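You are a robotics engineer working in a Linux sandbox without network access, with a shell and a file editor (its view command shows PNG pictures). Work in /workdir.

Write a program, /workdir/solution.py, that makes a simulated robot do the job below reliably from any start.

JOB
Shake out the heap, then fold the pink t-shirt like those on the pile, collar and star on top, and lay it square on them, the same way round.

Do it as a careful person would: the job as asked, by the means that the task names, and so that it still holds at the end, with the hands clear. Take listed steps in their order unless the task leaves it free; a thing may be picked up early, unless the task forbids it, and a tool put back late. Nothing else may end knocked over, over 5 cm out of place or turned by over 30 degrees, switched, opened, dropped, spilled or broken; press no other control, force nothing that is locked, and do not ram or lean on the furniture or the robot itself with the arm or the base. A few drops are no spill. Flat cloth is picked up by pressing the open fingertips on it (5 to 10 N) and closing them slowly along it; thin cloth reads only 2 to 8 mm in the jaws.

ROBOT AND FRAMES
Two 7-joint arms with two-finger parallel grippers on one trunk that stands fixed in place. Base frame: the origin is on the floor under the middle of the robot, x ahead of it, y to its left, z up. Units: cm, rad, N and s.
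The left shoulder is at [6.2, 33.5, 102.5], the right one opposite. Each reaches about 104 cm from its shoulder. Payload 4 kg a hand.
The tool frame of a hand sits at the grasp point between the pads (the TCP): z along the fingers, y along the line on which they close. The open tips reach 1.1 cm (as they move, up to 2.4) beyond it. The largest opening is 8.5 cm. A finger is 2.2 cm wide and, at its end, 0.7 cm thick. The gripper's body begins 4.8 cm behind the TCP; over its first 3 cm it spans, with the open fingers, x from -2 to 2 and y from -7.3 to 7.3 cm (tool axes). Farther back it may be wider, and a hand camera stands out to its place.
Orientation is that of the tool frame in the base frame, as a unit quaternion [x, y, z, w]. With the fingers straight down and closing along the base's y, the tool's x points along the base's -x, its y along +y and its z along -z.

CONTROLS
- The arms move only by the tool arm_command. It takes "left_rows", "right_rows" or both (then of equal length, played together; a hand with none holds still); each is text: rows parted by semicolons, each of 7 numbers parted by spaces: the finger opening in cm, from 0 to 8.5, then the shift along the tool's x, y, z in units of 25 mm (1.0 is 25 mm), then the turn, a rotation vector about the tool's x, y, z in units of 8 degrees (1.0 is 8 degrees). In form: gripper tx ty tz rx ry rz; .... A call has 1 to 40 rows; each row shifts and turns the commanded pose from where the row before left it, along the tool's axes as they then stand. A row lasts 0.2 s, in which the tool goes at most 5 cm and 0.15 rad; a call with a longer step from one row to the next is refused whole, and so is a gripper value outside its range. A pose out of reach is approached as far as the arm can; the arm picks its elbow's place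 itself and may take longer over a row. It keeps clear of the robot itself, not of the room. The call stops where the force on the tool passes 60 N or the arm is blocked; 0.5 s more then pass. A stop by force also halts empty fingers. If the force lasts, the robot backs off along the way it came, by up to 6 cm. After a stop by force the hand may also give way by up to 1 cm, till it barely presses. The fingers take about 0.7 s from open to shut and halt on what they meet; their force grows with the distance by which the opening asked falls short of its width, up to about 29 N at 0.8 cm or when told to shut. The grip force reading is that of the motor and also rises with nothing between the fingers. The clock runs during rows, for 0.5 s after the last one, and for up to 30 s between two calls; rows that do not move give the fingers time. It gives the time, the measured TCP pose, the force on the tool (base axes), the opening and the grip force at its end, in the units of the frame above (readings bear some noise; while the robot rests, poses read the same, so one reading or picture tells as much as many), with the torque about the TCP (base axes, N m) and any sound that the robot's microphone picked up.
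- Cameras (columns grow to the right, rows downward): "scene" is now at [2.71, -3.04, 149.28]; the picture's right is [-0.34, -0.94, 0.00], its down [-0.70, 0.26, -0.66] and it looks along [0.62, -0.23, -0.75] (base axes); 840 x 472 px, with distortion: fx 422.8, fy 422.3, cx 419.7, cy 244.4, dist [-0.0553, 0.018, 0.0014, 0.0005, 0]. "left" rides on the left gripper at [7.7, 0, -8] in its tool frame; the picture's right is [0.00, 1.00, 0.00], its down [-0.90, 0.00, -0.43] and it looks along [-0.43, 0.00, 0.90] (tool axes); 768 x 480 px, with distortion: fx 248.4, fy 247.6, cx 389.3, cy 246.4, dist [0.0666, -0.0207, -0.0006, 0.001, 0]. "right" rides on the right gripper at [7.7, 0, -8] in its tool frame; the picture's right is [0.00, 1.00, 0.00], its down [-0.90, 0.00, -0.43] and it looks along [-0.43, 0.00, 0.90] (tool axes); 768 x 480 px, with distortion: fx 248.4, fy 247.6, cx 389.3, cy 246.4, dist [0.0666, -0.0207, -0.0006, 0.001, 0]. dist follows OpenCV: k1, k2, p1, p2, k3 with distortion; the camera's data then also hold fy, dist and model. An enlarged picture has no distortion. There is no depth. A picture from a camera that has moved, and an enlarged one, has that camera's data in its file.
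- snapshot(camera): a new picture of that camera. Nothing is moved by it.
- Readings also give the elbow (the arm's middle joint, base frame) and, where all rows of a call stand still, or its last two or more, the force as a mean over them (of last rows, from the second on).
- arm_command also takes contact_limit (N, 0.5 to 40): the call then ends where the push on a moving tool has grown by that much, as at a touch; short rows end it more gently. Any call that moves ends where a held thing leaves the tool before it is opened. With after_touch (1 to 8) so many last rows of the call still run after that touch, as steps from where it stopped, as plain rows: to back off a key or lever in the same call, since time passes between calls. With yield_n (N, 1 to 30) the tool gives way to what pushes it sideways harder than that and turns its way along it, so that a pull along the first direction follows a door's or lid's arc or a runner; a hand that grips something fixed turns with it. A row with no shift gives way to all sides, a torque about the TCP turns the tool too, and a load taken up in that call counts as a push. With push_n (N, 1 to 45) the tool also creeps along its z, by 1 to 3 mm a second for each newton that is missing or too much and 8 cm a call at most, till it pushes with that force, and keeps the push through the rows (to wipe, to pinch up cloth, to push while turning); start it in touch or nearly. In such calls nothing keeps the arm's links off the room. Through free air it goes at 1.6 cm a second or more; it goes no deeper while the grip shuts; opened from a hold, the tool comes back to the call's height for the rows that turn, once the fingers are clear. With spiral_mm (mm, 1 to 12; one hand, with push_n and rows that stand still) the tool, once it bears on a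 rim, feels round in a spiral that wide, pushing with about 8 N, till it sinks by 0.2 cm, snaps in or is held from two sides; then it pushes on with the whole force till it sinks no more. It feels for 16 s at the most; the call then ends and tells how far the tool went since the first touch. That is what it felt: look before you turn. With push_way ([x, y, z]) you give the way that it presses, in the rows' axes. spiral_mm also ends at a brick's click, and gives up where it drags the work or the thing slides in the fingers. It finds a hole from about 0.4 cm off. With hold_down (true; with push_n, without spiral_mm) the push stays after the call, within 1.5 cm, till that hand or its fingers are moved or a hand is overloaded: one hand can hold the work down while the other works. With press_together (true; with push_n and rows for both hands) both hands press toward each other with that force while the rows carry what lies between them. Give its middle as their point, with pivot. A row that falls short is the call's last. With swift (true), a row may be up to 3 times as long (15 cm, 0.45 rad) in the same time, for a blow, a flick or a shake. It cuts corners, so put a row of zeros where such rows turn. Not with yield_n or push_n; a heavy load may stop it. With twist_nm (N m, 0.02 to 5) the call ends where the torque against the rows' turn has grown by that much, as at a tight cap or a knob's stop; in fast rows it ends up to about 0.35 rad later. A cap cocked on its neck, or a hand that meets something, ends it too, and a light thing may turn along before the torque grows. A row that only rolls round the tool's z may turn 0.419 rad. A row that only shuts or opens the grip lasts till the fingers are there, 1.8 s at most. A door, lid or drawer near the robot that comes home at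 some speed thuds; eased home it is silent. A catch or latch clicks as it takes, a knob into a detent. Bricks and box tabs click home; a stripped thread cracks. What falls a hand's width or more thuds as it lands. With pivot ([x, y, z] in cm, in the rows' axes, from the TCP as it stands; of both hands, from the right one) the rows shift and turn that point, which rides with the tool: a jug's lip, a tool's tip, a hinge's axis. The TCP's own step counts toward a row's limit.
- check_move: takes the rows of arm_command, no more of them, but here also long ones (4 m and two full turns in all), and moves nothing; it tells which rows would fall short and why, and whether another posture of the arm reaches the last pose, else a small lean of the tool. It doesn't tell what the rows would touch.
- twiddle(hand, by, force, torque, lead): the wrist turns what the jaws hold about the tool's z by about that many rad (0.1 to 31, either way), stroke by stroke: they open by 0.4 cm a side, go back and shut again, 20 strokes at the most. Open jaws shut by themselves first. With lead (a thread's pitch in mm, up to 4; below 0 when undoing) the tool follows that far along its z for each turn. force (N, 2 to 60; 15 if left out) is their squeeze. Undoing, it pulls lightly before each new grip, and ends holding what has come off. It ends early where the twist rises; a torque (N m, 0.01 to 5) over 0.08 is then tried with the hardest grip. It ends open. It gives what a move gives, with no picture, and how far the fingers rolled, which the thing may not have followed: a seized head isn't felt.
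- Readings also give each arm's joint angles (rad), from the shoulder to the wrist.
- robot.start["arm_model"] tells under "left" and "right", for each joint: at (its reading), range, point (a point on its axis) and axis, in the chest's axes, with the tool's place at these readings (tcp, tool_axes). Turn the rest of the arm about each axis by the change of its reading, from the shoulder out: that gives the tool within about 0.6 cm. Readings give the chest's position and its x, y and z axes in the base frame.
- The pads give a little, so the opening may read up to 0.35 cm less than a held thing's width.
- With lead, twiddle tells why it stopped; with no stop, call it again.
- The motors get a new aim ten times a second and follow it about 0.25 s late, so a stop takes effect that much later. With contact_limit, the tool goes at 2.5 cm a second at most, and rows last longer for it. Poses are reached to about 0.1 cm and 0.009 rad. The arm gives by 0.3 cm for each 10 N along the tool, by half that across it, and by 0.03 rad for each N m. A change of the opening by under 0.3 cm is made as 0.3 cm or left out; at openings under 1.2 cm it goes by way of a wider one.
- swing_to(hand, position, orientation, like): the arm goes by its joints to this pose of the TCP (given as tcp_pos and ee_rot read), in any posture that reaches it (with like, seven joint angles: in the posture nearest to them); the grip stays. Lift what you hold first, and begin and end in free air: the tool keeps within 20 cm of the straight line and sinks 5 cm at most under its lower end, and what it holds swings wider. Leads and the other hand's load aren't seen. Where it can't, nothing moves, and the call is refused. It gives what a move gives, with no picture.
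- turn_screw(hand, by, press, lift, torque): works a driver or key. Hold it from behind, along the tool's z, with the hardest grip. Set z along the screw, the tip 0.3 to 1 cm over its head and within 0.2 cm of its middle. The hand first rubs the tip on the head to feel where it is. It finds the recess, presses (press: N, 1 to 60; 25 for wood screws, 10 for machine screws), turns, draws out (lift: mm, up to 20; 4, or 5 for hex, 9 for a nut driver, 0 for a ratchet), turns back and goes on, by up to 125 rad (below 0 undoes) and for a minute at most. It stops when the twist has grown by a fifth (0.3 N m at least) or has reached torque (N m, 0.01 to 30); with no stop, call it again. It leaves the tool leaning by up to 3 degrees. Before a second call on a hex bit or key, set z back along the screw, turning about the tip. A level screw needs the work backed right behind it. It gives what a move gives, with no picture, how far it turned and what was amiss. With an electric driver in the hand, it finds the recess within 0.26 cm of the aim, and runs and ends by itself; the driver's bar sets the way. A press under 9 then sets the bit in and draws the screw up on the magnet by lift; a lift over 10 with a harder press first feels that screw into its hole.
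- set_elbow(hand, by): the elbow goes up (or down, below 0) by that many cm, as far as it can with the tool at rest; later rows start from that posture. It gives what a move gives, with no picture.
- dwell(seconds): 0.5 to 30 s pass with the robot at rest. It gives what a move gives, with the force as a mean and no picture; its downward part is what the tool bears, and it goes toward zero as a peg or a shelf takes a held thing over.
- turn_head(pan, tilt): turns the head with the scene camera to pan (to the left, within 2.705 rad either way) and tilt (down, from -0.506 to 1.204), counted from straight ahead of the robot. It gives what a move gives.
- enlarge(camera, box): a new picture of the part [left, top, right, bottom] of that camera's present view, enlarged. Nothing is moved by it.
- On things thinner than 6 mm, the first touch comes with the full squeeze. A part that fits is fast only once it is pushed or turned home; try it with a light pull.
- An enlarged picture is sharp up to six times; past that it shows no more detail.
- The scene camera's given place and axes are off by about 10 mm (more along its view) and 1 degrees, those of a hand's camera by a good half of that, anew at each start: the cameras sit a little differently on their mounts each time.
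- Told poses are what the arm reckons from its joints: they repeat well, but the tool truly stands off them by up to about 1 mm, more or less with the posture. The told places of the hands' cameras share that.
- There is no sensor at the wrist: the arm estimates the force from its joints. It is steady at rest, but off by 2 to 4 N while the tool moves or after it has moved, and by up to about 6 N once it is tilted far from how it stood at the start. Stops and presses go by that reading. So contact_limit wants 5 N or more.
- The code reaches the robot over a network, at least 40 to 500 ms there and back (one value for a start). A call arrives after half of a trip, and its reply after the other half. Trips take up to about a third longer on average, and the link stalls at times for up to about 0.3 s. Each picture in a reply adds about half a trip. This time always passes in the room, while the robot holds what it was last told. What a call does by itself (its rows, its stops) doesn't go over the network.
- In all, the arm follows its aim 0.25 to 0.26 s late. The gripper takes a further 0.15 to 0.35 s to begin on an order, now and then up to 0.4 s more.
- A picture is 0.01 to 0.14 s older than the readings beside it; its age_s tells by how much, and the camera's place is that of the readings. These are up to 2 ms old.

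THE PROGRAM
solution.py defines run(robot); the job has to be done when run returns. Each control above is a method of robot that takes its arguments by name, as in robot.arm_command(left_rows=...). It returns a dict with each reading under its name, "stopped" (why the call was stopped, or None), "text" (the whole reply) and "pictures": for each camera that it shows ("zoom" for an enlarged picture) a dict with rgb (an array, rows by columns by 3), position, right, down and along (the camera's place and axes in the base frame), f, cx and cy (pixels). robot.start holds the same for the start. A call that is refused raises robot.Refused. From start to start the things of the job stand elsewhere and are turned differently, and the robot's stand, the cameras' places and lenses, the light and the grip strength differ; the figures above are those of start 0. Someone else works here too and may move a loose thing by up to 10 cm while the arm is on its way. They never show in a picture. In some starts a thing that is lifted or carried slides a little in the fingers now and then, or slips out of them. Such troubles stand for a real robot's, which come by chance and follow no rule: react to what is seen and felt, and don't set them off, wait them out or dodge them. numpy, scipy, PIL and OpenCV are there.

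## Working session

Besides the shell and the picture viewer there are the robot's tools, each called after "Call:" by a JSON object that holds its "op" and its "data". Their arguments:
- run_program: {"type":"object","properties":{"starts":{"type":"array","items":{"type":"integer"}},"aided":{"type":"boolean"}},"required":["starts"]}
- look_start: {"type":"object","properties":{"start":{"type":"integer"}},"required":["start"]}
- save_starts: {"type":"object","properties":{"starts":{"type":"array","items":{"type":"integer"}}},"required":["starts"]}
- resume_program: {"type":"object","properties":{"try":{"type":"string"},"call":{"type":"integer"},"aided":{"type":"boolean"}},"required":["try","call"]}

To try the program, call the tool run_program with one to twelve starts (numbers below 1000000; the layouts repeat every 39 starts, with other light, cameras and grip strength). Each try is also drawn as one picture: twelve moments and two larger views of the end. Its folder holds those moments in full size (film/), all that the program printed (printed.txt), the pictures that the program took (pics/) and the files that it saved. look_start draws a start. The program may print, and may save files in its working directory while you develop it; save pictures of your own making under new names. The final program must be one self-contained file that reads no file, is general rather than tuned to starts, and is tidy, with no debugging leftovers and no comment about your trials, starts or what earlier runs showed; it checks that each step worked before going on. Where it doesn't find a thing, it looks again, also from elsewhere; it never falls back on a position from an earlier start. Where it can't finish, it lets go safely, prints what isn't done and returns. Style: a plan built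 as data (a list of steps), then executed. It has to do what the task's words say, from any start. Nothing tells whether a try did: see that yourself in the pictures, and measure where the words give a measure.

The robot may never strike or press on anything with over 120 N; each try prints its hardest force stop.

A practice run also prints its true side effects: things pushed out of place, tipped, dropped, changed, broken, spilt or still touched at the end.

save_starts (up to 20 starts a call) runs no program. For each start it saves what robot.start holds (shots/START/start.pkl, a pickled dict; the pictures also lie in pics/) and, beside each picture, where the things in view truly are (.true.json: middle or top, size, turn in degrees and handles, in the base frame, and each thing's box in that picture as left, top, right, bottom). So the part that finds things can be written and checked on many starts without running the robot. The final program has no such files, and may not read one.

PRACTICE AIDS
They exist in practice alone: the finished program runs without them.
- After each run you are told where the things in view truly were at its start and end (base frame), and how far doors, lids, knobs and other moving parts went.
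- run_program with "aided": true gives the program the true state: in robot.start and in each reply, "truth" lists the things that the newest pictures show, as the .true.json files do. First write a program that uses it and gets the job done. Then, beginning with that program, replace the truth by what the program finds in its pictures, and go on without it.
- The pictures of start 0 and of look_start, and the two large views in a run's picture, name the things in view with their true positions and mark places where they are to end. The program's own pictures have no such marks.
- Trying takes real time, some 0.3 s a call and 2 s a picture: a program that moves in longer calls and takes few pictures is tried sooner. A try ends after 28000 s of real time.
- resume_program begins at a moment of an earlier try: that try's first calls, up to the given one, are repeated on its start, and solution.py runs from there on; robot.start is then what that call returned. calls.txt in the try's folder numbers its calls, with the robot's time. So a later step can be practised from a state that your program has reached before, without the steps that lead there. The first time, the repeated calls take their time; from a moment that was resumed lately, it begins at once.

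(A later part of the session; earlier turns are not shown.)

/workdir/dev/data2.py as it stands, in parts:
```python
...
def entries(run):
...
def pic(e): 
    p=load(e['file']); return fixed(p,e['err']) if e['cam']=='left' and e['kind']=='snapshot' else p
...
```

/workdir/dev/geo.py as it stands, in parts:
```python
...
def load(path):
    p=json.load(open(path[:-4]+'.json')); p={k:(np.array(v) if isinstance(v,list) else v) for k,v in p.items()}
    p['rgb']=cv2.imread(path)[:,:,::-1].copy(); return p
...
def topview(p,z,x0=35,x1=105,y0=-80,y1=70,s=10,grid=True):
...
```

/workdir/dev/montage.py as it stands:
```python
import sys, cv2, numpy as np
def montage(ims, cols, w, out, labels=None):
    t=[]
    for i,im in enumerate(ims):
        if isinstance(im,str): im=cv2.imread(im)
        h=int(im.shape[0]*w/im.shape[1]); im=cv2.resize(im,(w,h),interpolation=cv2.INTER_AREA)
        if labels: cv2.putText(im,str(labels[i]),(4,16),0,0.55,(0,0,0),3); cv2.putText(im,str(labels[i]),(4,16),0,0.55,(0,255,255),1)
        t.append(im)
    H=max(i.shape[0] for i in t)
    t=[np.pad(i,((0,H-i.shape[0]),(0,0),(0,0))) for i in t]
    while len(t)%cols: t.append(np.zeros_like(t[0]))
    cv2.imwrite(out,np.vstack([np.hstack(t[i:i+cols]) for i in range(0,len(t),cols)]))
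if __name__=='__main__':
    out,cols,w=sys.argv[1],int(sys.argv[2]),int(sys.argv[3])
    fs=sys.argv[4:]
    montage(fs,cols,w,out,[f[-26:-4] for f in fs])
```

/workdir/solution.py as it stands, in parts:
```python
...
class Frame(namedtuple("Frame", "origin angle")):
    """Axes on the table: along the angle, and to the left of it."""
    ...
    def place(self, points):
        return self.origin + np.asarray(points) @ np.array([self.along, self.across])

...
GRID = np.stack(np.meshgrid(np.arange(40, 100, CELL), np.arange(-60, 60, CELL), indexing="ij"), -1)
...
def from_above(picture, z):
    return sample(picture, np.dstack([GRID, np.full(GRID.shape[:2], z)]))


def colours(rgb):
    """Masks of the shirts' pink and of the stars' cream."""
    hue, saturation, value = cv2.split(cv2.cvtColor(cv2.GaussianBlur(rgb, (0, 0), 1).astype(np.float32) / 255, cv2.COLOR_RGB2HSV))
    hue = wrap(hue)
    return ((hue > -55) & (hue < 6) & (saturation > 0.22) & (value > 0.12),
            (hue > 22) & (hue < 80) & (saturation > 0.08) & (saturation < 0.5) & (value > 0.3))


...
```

View /workdir/view/a.png

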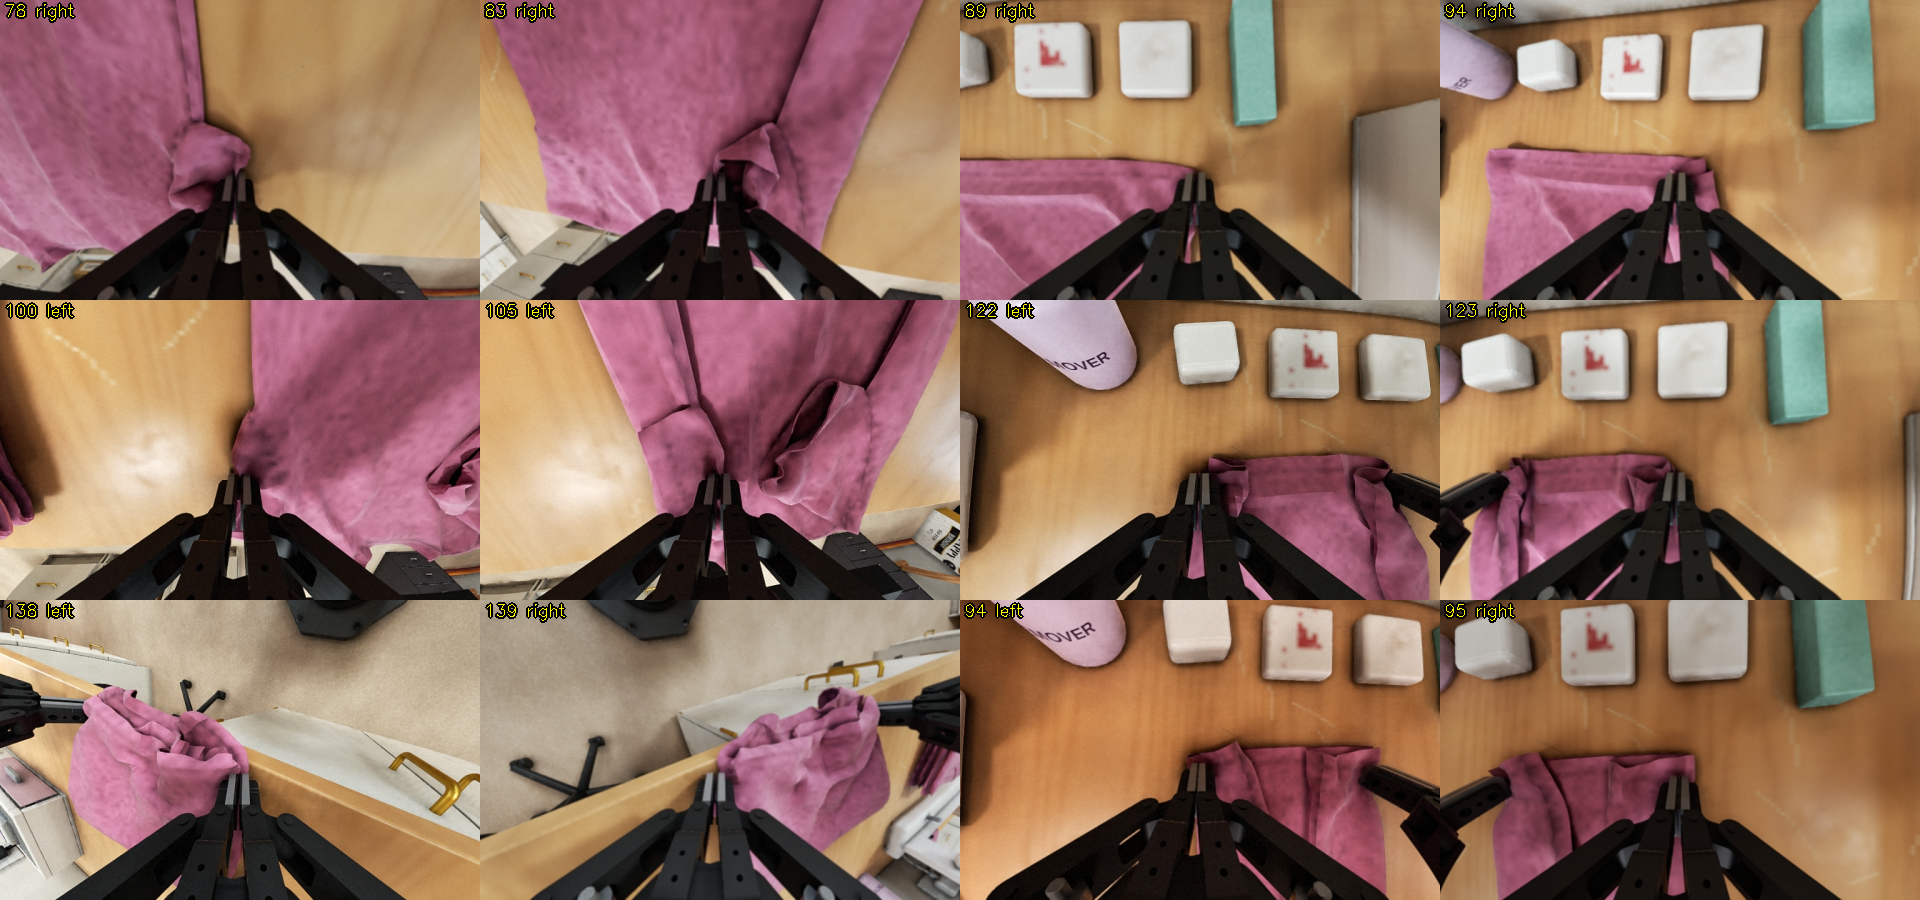

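```bash
cd /workdir; python - <<'EOF'
import pickle,numpy as np
from scipy.spatial.transform import Rotation as R
for s in range(40):
    d=pickle.load(open(f'shots/{s}/start.pkl','rb'))
    print(s,*[f"{np.round(d[h+'_tcp_pos']).astype(int).tolist()} h{np.degrees(np.arctan2(*R.from_quat(d[h+'_ee_rot']).apply([1,0,0])[1::-1])):.0f} {np.round(d[h+'_joint angles'],1).tolist()}" for h in('left','right')])
print([ (np.round(j['range'],2).tolist()) for j in d['arm_model']['left']['joints']] if 'joints' in d['arm_model']['left'] else d['arm_model']['left'])
EOF
cat dev/fake2.py dev/kin.py dev/t4.py
```

```text
0 [54, 1, 110] h180 [0.5, 0.7, -0.3, 0.7, 0.2, 1.8, 2.5] [45, -44, 108] h-180 [0.5, 0.3, 1.0, 1.5, -0.3, 1.5, -2.6]
1 [54, 0, 110] h180 [0.6, 0.7, -0.0, 0.6, 0.0, 1.8, 2.5] [43, -46, 106] h180 [0.4, 0.2, 0.9, 1.6, -0.2, 1.4, -2.6]
2 [38, -2, 103] h180 [0.9, 0.4, 0.1, 1.4, -0.0, 1.3, 2.3] [45, -44, 109] h-180 [0.5, 0.3, 1.0, 1.5, -0.3, 1.5, -2.6]
3 [38, 3, 112] h180 [0.6, 0.3, -0.3, 1.3, 0.1, 1.6, 2.3] [43, -45, 111] h180 [0.5, 0.3, 1.1, 1.5, -0.2, 1.6, -2.5]
4 [54, 2, 108] h180 [0.5, 0.7, -0.1, 0.8, 0.1, 1.7, 2.5] [39, -49, 112] h180 [0.0, 0.1, 0.6, 1.5, -0.1, 1.5, -2.6]
5 [54, -5, 107] h180 [0.6, 0.8, -0.3, 0.5, 0.2, 1.8, 2.4] [41, -51, 108] h180 [0.0, 0.2, 0.6, 1.5, -0.1, 1.4, -2.5]
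6 [38, 2, 106] h180 [0.7, 0.3, -0.1, 1.4, 0.0, 1.4, 2.3] [42, -44, 113] h180 [0.5, 0.2, 1.1, 1.5, -0.2, 1.6, -2.6]
7 [58, 2, 103] h180 [0.4, 0.8, -0.3, 0.8, 0.2, 1.6, 2.5] [47, -50, 105] h180 [0.2, 0.4, 0.8, 1.5, -0.3, 1.4, -2.5]
8 [54, 2, 110] h180 [0.5, 0.7, -0.1, 0.7, 0.1, 1.8, 2.5] [46, -59, 106] h180 [-0.2, 0.4, 0.6, 1.3, -0.2, 1.5, -2.4]
9 [54, 4, 108] h180 [0.4, 0.6, -0.3, 0.8, 0.2, 1.7, 2.5] [46, -42, 108] h180 [0.5, 0.3, 1.0, 1.5, -0.3, 1.5, -2.6]
10 [54, 4, 108] h180 [0.4, 0.6, -0.3, 0.9, 0.2, 1.6, 2.5] [45, -44, 109] h180 [0.5, 0.3, 1.0, 1.5, -0.3, 1.5, -2.6]
11 [54, 4, 111] h180 [0.5, 0.7, -0.2, 0.7, 0.1, 1.8, 2.6] [42, -41, 112] h180 [0.7, 0.2, 1.1, 1.5, -0.2, 1.5, -2.7]
12 [38, -3, 101] h180 [0.8, 0.4, -0.1, 1.4, 0.0, 1.3, 2.3] [47, -41, 106] h-180 [0.5, 0.4, 1.1, 1.5, -0.3, 1.4, -2.6]
13 [38, 1, 111] h180 [0.8, 0.3, 0.1, 1.2, -0.0, 1.6, 2.4] [40, -36, 111] h180 [1.1, 0.4, 1.7, 1.6, -0.4, 1.6, -2.5]
14 [54, -1, 109] h180 [0.6, 0.7, 0.1, 0.6, -0.0, 1.8, 2.5] [44, -45, 107] h-180 [0.4, 0.3, 0.9, 1.6, -0.2, 1.4, -2.6]
15 [54, 1, 107] h180 [0.5, 0.7, -0.2, 0.8, 0.1, 1.7, 2.5] [49, -59, 103] h180 [-0.2, 0.5, 0.5, 1.3, -0.2, 1.4, -2.4]
16 [38, -2, 106] h-180 [0.9, 0.4, 0.1, 1.3, -0.0, 1.4, 2.3] [50, -44, 108] h-180 [0.4, 0.5, 1.1, 1.4, -0.4, 1.6, -2.5]
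17 [54, 4, 109] h180 [0.4, 0.7, -0.3, 0.8, 0.2, 1.7, 2.5] [47, -42, 106] h180 [0.5, 0.3, 1.0, 1.5, -0.3, 1.4, -2.6]
18 [54, -5, 106] h180 [0.6, 0.8, -0.2, 0.6, 0.1, 1.7, 2.4] [46, -51, 103] h180 [0.1, 0.4, 0.7, 1.5, -0.2, 1.3, -2.5]
19 [54, -4, 109] h180 [0.6, 0.8, -0.3, 0.5, 0.2, 1.8, 2.4] [46, -41, 113] h180 [0.6, 0.4, 1.3, 1.3, -0.4, 1.7, -2.6]
20 [54, -3, 108] h180 [0.6, 0.8, -0.3, 0.6, 0.2, 1.8, 2.4] [48, -47, 103] h180 [0.3, 0.4, 1.0, 1.5, -0.4, 1.4, -2.5]
21 [38, -1, 103] h180 [0.6, 0.4, -0.4, 1.4, 0.2, 1.3, 2.2] [44, -45, 110] h-180 [0.4, 0.3, 1.0, 1.5, -0.2, 1.5, -2.6]
22 [38, 0, 103] h180 [0.8, 0.4, -0.0, 1.4, 0.0, 1.3, 2.3] [40, -37, 109] h180 [1.9, -0.6, 1.3, 1.7, 0.6, 1.7, 2.5]
23 [54, 3, 107] h180 [0.4, 0.7, -0.3, 0.8, 0.2, 1.7, 2.5] [45, -44, 104] h180 [0.4, 0.3, 1.0, 1.6, -0.3, 1.4, -2.6]
24 [38, -3, 104] h180 [0.6, 0.4, -0.4, 1.4, 0.2, 1.4, 2.1] [41, -36, 111] h180 [2.0, -0.6, 1.3, 1.6, 0.6, 1.7, 2.5]
25 [54, -4, 110] h180 [0.6, 0.8, -0.2, 0.5, 0.2, 1.9, 2.4] [41, -52, 114] h180 [0.2, 0.2, 0.9, 1.4, -0.2, 1.6, -2.4]
26 [38, 0, 104] h-180 [0.8, 0.4, 0.0, 1.4, -0.0, 1.3, 2.3] [50, -49, 106] h-180 [0.3, 0.5, 1.0, 1.4, -0.4, 1.5, -2.4]
27 [38, -1, 112] h180 [0.8, 0.4, -0.0, 1.2, 0.0, 1.6, 2.3] [45, -44, 109] h180 [0.5, 0.3, 1.0, 1.5, -0.3, 1.5, -2.6]
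28 [54, 6, 113] h180 [0.4, 0.6, -0.3, 0.7, 0.2, 1.8, 2.6] [47, -40, 108] h180 [0.6, 0.3, 1.1, 1.5, -0.3, 1.5, -2.7]
29 [54, -3, 109] h180 [0.6, 0.8, -0.1, 0.5, 0.1, 1.8, 2.5] [47, -57, 106] h180 [-0.2, 0.4, 0.6, 1.3, -0.2, 1.4, -2.4]
30 [38, 2, 111] h180 [0.8, 0.3, 0.1, 1.3, -0.0, 1.6, 2.4] [45, -56, 107] h180 [-0.1, 0.4, 0.7, 1.4, -0.3, 1.5, -2.4]
31 [54, -3, 108] h180 [0.6, 0.8, -0.3, 0.6, 0.2, 1.8, 2.4] [42, -40, 113] h180 [0.7, 0.2, 1.1, 1.5, -0.2, 1.6, -2.7]
32 [38, -1, 101] h180 [0.6, 0.4, -0.3, 1.5, 0.1, 1.3, 2.2] [50, -43, 104] h180 [0.5, 0.5, 1.1, 1.5, -0.4, 1.4, -2.5]
33 [38, 3, 105] h180 [0.7, 0.3, -0.1, 1.5, 0.0, 1.4, 2.3] [42, -44, 105] h180 [0.7, 0.4, 1.5, 1.7, -0.4, 1.4, -2.3]
34 [54, 3, 106] h-180 [0.4, 0.7, -0.3, 0.9, 0.2, 1.6, 2.5] [45, -43, 105] h-180 [0.5, 0.3, 1.0, 1.6, -0.3, 1.4, -2.6]
35 [54, 5, 110] h-180 [0.4, 0.6, -0.3, 0.8, 0.2, 1.7, 2.5] [47, -41, 104] h-180 [0.7, 0.6, 1.4, 1.6, -0.6, 1.5, -2.4]
36 [54, 0, 110] h180 [0.6, 0.7, -0.1, 0.6, 0.1, 1.8, 2.5] [46, -43, 104] h180 [0.6, 0.5, 1.3, 1.6, -0.4, 1.4, -2.4]
37 [38, -1, 103] h180 [0.7, 0.4, -0.1, 1.4, 0.0, 1.3, 2.3] [42, -47, 111] h180 [0.4, 0.2, 1.1, 1.5, -0.2, 1.5, -2.5]
38 [54, 1, 109] h180 [0.5, 0.7, -0.3, 0.7, 0.2, 1.8, 2.5] [40, -48, 114] h-180 [0.1, 0.1, 0.7, 1.4, -0.1, 1.6, -2.6]
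39 [38, -1, 110] h180 [0.8, 0.4, 0.0, 1.2, -0.0, 1.6, 2.3] [49, -61, 103] h180 [-0.3, 0.5, 0.5, 1.3, -0.3, 1.4, -2.4]
{'at': [0.84264, 0.36792, 0.03107, 1.21615, -0.01134, 1.55875, 2.32932], 'range': [[-3.05433, 3.05433], [-2.19911, 2.19911], [-3.05433, 3.05433], [0.03491, 2.53073], [-3.05433, 3.05433], [-2.04204, 2.04204], [-3.05433, 3.05433]], 'point': [[6.0, 33.0, -12.84], [6.4, 33.36, 0.0], [11.91, 28.14, 19.63], [16.48, 22.05, 39.25], [30.34, 6.47, 38.97], [37.6, -1.24, 38.84], [37.57, -1.24, 22.09]], 'axis': [[0.0, 0.0, -1.0], [0.7464, 0.6655, 0.0], [0.2393, -0.2684, 0.9331], [0.7267, 0.6868, 0.0112], [0.6869, -0.7266, -0.0131], [0.7267, 0.687, -0.0002], [-0.0008, 0.0006, -1.0]], 'slides': [False, False, False, False, False, False, False], 'tcp': [37.56, -1.23, 7.89], 'tool_axes': [[-1.0, 0.0012, 0.0008], [0.0012, 1.0, 0.0006], [-0.0008, 0.0006, -1.0]]}
"""Kinematic stand-in with persistent commanded pose; pictures come from an earlier run, outlines from a list."""
import pickle, copy, sys, numpy as np, cv2
from scipy.spatial.transform import Rotation as Rot
import kin, data
sys.path.insert(0,'/workdir')
import solution as S
from fake import segd
class Fake:
    class Refused(Exception): pass
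    def __init__(s,n=0):
        s.start=pickle.load(open(f'/workdir/shots/{n}/start.pkl','rb')); s.r=copy.deepcopy(s.start); s.r.pop('pictures'); s.t=0
        s.q={h:np.array(s.start[h+'_joint angles']) for h in S.HANDS}
        s.cmd={h:(np.array(s.r[h+'_tcp_pos']),Rot.from_quat(s.r[h+'_ee_rot'])) for h in S.HANDS}; s.tag=''; s.boxes=[S.EXTRACTOR,S.MIRROR,S.SUNDRIES]
    def out(s): s.r['time_s']=round(s.t,1); return dict(s.r,pictures={c:s.start['pictures'][c] for c in ('left','right','scene')})
    def caps(s,h):
        p,R,P,_=kin.fk(h,s.q[h]); z=R[:,2]; x=R[:,0]; y=R[:,1]
        return [(P[1],P[3],5.5),(P[3],P[5],5),(P[5],p-z*12,4.7),(p-z*6-y*4,p-z*6+y*4,2.4),(p-z*9.5+x*7.7-y*3,p-z*9.5+x*7.7+y*3,2.3),(p-z*5,p+z*1.2,1.2)]
    def arm_command(s,swift=False,**k):
        H=[h for h in S.HANDS if h+'_rows' in k]
        rows={h:[list(map(float,x.split())) for x in k[h+'_rows'].split(';')] for h in H}
        n=len(rows[H[0]]); assert n<=40 and all(len(r)==n for r in rows.values()); worst=(0,); gap=(99,); q5=(9,); room=(99,); q7=(0,); jump=(0,)
        for i in range(n):
            for h in H:
                r=rows[h][i]; p,R=s.cmd[h]; f=3 if swift else 1
                assert 0<=r[0]<=8.5 and np.linalg.norm(r[1:4])*2.5<=5*f+1e-3 and np.radians(np.linalg.norm(r[4:])*8)<=.15*f+1e-4,r
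                p=p+R.apply(np.array(r[1:4])*2.5); R=R*Rot.from_rotvec(np.radians(np.array(r[4:])*8)); s.cmd[h]=(p,R)
                q0=s.q[h]; s.q[h],e=kin.ik(h,s.q[h],p,R,14); info=(h,i,p.round().tolist(),s.q[h].round(2).tolist())
                worst=max(worst,(round(e,1),*info)); q5=min(q5,(round(s.q[h][5],2),*info)); q7=max(q7,(round(abs(s.q[h][6]),2),*info)); jump=max(jump,(round(abs(s.q[h]-q0).max(),2),*info))
                t=np.linspace(0,1,6)[:,None]
                room=min(room,(round(min(S.gap_to_boxes((a+(b-a)*t,r),s.boxes) for a,b,r in s.caps(h)),1),*info))
                s.r[h+'_tcp_pos']=p.round(2).tolist(); s.r[h+'_ee_rot']=list(R.as_quat()); s.r[h+'_finger_gap']=max(r[0],.3); s.r[h+'_joint angles']=s.q[h].round(3).tolist()
            gap=min(gap,(round(min(segd(a,b,c,d)-r1-r2 for a,b,r1 in s.caps('left') for c,d,r2 in s.caps('right')),1),i,*[s.cmd[h][0].round().tolist() for h in S.HANDS]))
        for bad,name,v in ((worst[0]>.3,'IK',worst),(q5[0]<.25,'wrist',q5),(gap[0]<3.5,'gap',gap),(room[0]<1,'room',room),(q7[0]>2.85,'q7',q7),(jump[0]>.9,'jump',jump)):
            if bad: print('   !!!',s.tag,name,*v)
        s.t+=.7+.2*n; return s.out()
    def __getattr__(s,n): return lambda **k: s.out()
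def outline(poly,frame):
    c=np.int32((frame.place(poly)-S.GRID[0,0])/S.CELL*16)[:,::-1]
    return S.Outline(cv2.fillPoly(np.zeros(S.GRID.shape[:2],np.uint8),[np.ascontiguousarray(c)],1,shift=4)>0)
def body(l,r,hem=44.5):
    half={'full':[(1.4,2),(0,5.2),(4.6,13.6),(11.5,24.7),(19.8,19),(18.6,15.5),(hem,15.5)],'tuck':[(1.4,2),(0,5.2),(4.6,13.6),(8.7,20.5),(18.6,15.5),(hem,15.5)],'in':[(1.4,2),(0,5.2),(2.3,9.3),(hem,9.3)]}
    return np.array(half[l]+[(d,-v) for d,v in half[r][::-1]])
def job(py,yaw=0,px=66.5,n=0):
    R=Fake(n); J=S.Job(R); J.pile=S.Pile(S.Frame(np.array([px,py]),yaw),21.9,18.4,81.0); J.queue=[]
    def fs(*a,**k): return J.queue.pop(0) if len(J.queue)>1 else J.queue[0]
    S.find_shirt=fs; S.find_pile=lambda *a:J.pile; S.mount_error=lambda p:np.zeros(6); S.pile_top=lambda a,b:81.
    J.star=False; S.hanging=lambda p,t:(J.length,J.star); J.length=40
    J.look_round(); return R,J
import numpy as np, pickle
from scipy.spatial.transform import Rotation as Rot
S=pickle.load(open('/workdir/shots/0/start.pkl','rb'))
CH=np.array(S['chest position'])
def rod(a,t):
    K=np.array([[0,-a[2],a[1]],[a[2],0,-a[0]],[-a[1],a[0],0]]); return np.eye(3)+np.sin(t)*K+(1-np.cos(t))*K@K
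def fk(h,q):
    m=S['arm_model'][h]; R=np.eye(3); t=np.zeros(3); P=[];A=[]
    for i in range(7):
        p=np.array(m['point'][i]); a=np.array(m['axis'][i]); a=a/np.linalg.norm(a)
        P.append(R@p+t+CH); A.append(R@a)
        Ri=rod(a,q[i]-m['at'][i]); t=t+R@(p-Ri@p); R=R@Ri
    return R@np.array(m['tcp'])+t+CH, R@np.array(m['tool_axes']).T, np.array(P),np.array(A)
def jac(h,q):
    p,R,P,A=fk(h,q); return p,R,P,np.vstack([np.cross(A,p-P).T/100,A.T])
def ik(h,q,pos,rot,it=60,lim=True):
    q=np.array(q,float); rg=np.array(S['arm_model'][h]['range'])
    for _ in range(it):
        p,R,P,J=jac(h,q)
        e=np.r_[(np.asarray(pos)-p)/100,Rot.from_matrix(rot.as_matrix()@R.T).as_rotvec()]
        if np.linalg.norm(e)<1e-4: break
        d=J.T@np.linalg.solve(J@J.T+(1e-4+.3*(e@e))*np.eye(6),e); d*=min(1,0.3/np.abs(d).max())
        q=q+d
        if lim: q=np.clip(q,rg[:,0]+.03,rg[:,1]-.03)
    return q,np.linalg.norm(e[:3])*100+np.linalg.norm(e[3:])*30
def track(h,q,wps,lim=True,show=True):
    for pos,rot in wps:
        p,R,_,_=fk(h,q); r=Rot.from_matrix(R); dv=(r.inv()*rot).as_rotvec(); worst=0
        for k in np.linspace(0,1,16)[1:]:
            q,e=ik(h,q,p+(np.asarray(pos)-p)*k,r*Rot.from_rotvec(dv*k),10,lim); worst=max(worst,e)
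        if show: print(h,np.round(pos),'q',q.round(2),'elbow',fk(h,q)[2][3].round(),'wrist',fk(h,q)[2][5].round(),'err %.1f worst %.1f'%(e,worst))
    return q
def frame(z,x):
    z=np.array(z,float); z/=np.linalg.norm(z); x=np.array(x,float); x-=z*(x@z); x/=np.linalg.norm(x)
    return Rot.from_matrix(np.stack([x,np.cross(z,x),z],1))
Q0={h:np.array(S['arm_model'][h]['at']) for h in('left','right')}
from fake2 import *
if 'v' not in sys.argv: S.log=lambda *a:None
for py,yaw,px in ((24.5,5,65),(39,-8,68),(39,8,68)):
  for S.FLAP,S.FINISH,S.TILT,sl in (('two','W',12,'tuck'),('one','Z',18,'full'),('two','W',25,'full')):
    print('==',py,yaw,S.FLAP,S.FINISH,sl); R,J=job(py,yaw,px); F=S.Frame(np.array([S.HEM_X-44.5,J.middle]),0)
    J.shirt=outline(body(sl,sl),F); assert J.lies_flat(); t0=R.t
    J.queue=[outline(body(sl,sl),F)]*(S.FLAP=='one')+[outline(body(sl,'in'),F)]; R.tag='R'; J.fold_side(-1)
    J.queue=[outline(body(sl,'in'),F)]*(S.FLAP=='one')+[outline(body('in','in'),F)]; R.tag='L'; J.fold_side(1); t1=R.t
    if S.FINISH=='W': J.queue=[outline(body('in','in',22.5),F)]; R.tag='hem'; J.fold_hem()
    t2=R.t; R.tag='stack'; J.stack(); J.clear_hands(); print('   times',np.round([t0,t1-t0,t2-t1,R.t-t2]))
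```

```bash
cd /workdir; python - <<'EOF'
import sys; sys.path.insert(0,'dev')
from data2 import *
import solution as S
E=entries('runs/006_start23')
g=lambda c:[e for e in E if e['call']==c][0]
fr=S.Frame(np.array([90.62-44.5,-2.87]),0.0)
ims=[]
for c,side in ((83,-1),(85,-1),(105,1),(107,1),(94,-1),(96,-1)):
    p=pic(g(c)); 
    if p['rgb'].shape[2]==3: pass
    for z in (77.5,78.0):
        pink,_=S.colours(S.from_above(p,z))
        out=[]
        for d in range(8,45,3):
            vs=np.arange(0,22,0.1); pts=fr.place(np.c_[np.full(len(vs),d),side*vs]); idx=np.rint((pts-S.GRID[0,0])/S.CELL).astype(int)
            m=pink[idx[:,0],idx[:,1]]; out.append(round(vs[m].max(),1) if m.any() else 0)
        print(c,z,np.round(p['position'],1),np.array(out))
    ims.append(topview(p,77.7,42,98,-30,26,s=6,grid=False))
montage(ims,6,320,'view/a.png')
EOF
```

```text
83 77.5 [67.  -6.2 88. ] [ 9.7  9.5  9.7  9.7  9.7 10.   0.   0.   0.   0.   0.   0.   0. ]
83 78.0 [67.  -6.2 88. ] [9.5 9.2 9.2 9.5 9.5 9.5 0.  0.  0.  0.  0.  0.  0. ]
85 77.5 [ 60.9  -5.  127.5] [11.5 11.5 11.5 11.7 11.7 11.7 12.  12.2 12.2 12.2 12.2 14.5 11.5]
85 78.0 [ 60.9  -5.  127.5] [11.2 11.2 11.5 11.5 11.5 11.7 12.  12.  12.2 12.2 12.2 14.7 10. ]
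105 77.5 [65.9  2.9 88.7] [ 1.9  9.7  9.4  9.7 10.2 10.7  0.   0.   0.   0.   0.   0.   0. ]
105 78.0 [65.9  2.9 88.7] [ 4.7  9.4  9.4  9.7  9.9 10.4  0.   0.   0.   0.   0.   0.   0. ]
107 77.5 [ 60.8  -5.2 127.5] [ 9.7  9.7  9.7  9.9 10.2 10.7 11.2 11.4 11.4 11.7 11.9 12.2 12.7]
107 78.0 [ 60.8  -5.2 127.5] [ 9.4  9.7  9.7  9.9 10.2 10.7 10.9 11.2 11.4 11.4 11.7 12.2 12.4]
94 77.5 [ 90.6 -11.1  90.9] [0.  0.  0.  0.  0.  0.  0.  0.  0.  0.  6.  9.  7.7]
94 78.0 [ 90.6 -11.1  90.9] [0.  0.  0.  0.  0.  0.  0.  0.  0.  1.2 6.2 9.  7.7]
96 77.5 [ 60.8  -5.3 127.3] [11.2 11.5 11.5 11.5 11.5 11.7 11.7 11.5 11.5 11.2 11.  10.2  9.7]
96 78.0 [ 60.8  -5.3 127.3] [11.2 11.2 11.5 11.5 11.5 11.5 11.5 11.5 11.5 11.2 11.  10.2  9. ]
```

```bash
cd /workdir; python - <<'EOF'
import sys; sys.path.insert(0,'dev')
from data2 import *
import solution as S
E=entries('runs/006_start23')
g=lambda c:[e for e in E if e['call']==c][0]
fr=S.Frame(np.array([90.62-44.5,-2.87]),0.0)
for c,side in ((75,-1),(78,-1),(96,1),(100,1),(83,1)):
    p=pic(g(c))
    for z in (77.4,):
        pink,_=S.colours(S.from_above(p,z))
        out=[]
        for d in range(14,28,2):
            vs=np.arange(0,25,0.1); pts=fr.place(np.c_[np.full(len(vs),d),side*vs]); idx=np.rint((pts-S.GRID[0,0])/S.CELL).astype(int)
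            m=pink[idx[:,0],idx[:,1]]; out.append(round(vs[m].max(),1) if m.any() else 0)
        print(c,z,np.round(p['position'],1),np.array(out))
EOF
grep -h "^mount" runs/006_*/log.txt
```

```text
75 77.4 [ 60.9  -5.  127.2] [20.2 19.5 18.2 15.5 15.5 15.5 15.5]
78 77.4 [ 67.  -21.1  87.7] [17.5 18.2 16.5 15.2 15.2 15.2  0. ]
96 77.4 [ 60.8  -5.3 127.3] [16.7 15.9 14.9 14.7 14.9 14.9 14.9]
100 77.4 [65.9 12.7 88.4] [15.9 15.7 14.7 14.7 14.7  3.7  0. ]
83 77.4 [67.  -6.2 88. ] [16.9 15.9 15.2 14.9 14.9 14.9 14.9]
mount [-0.46, 0.06, -0.52, -0.36, 0.1, 1.1] 440 347
mount [0.0, 0.47, 0.44, 0.97, -0.46, 0.66] 321 239
mount [-0.32, 0.37, 0.04, 0.44, -0.13, -1.37] 552 451
mount [0.49, -0.25, -0.69, 0.04, -0.04, 0.1] 675 547
mount [-0.37, 0.13, -0.88, -0.06, -0.24, 0.29] 462 371
mount [-0.17, -0.14, -1.22, -0.27, 0.52, 0.27] 599 467
mount [0.43, 0.82, -0.41, -1.21, -0.21, -1.43] 506 396
mount [0.46, -0.22, 1.34, 0.11, -0.2, 0.05] 578 478
mount [-0.08, -0.07, -0.27, -0.65, 0.36, 0.79] 464 338
mount [0.43, -0.02, -0.47, 0.38, -0.59, -0.49] 415 316
mount [0.53, 0.18, -0.59, 0.05, -1.06, -0.06] 621 470
```

```bash
cd /workdir; python - <<'EOF'
import sys; sys.path.insert(0,'dev')
from data2 import *
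E=entries('runs/006_start23')
g=lambda c:[e for e in E if e['call']==c][0]
ims=[];lab=[]
for c in (80,82,87,102,104,109,125,127,133):
    im=cv2.imread(g(c)['file']); h,w=im.shape[:2]
    ims.append(im[int(h*.1):int(h*.7),int(w*.42):int(w*.82)]); lab.append(c)
    if 'C' in g(c): print(c,g(c)['C'].tolist())
montage(ims,3,520,'view/a.png',lab)
EOF
```

```text
80 [[89.6, 11.8, 77.9], [89.9, -17.4, 77.5], [56.1, -12.4, 82.5], [52.7, 11.8, 77.4]]
82 [[89.6, 11.8, 77.9], [88.1, -16.8, 77.7], [58.2, -5.4, 79.9], [52.7, 11.8, 77.4]]
87 [[89.6, 11.8, 77.9], [88.2, -16.9, 77.5], [57.6, -2.3, 79.7], [52.7, 11.8, 77.4]]
102 [[89.7, 11.9, 77.7], [88.2, -8.8, 78.8], [57.7, -2.3, 79.7], [53.3, 8.2, 79.4]]
104 [[89.9, 7.9, 78.6], [88.2, -8.7, 78.8], [57.7, -2.2, 79.6], [53.0, 3.6, 78.9]]
109 [[89.8, 8.0, 78.6], [88.2, -8.7, 78.8], [58.0, -2.6, 79.5], [53.1, 3.6, 79.0]]
125 [[69.7, 3.3, 89.9], [66.6, -10.6, 89.6], [58.0, -2.6, 79.5], [53.1, 3.6, 78.9]]
127 [[50.0, 3.8, 77.5], [51.9, -13.4, 77.9], [57.3, -2.3, 78.8], [52.7, 3.6, 77.7]]
133 [[49.9, 3.8, 78.7], [52.0, -13.5, 78.4], [57.4, -2.2, 78.8], [52.8, 3.6, 78.1]]
```

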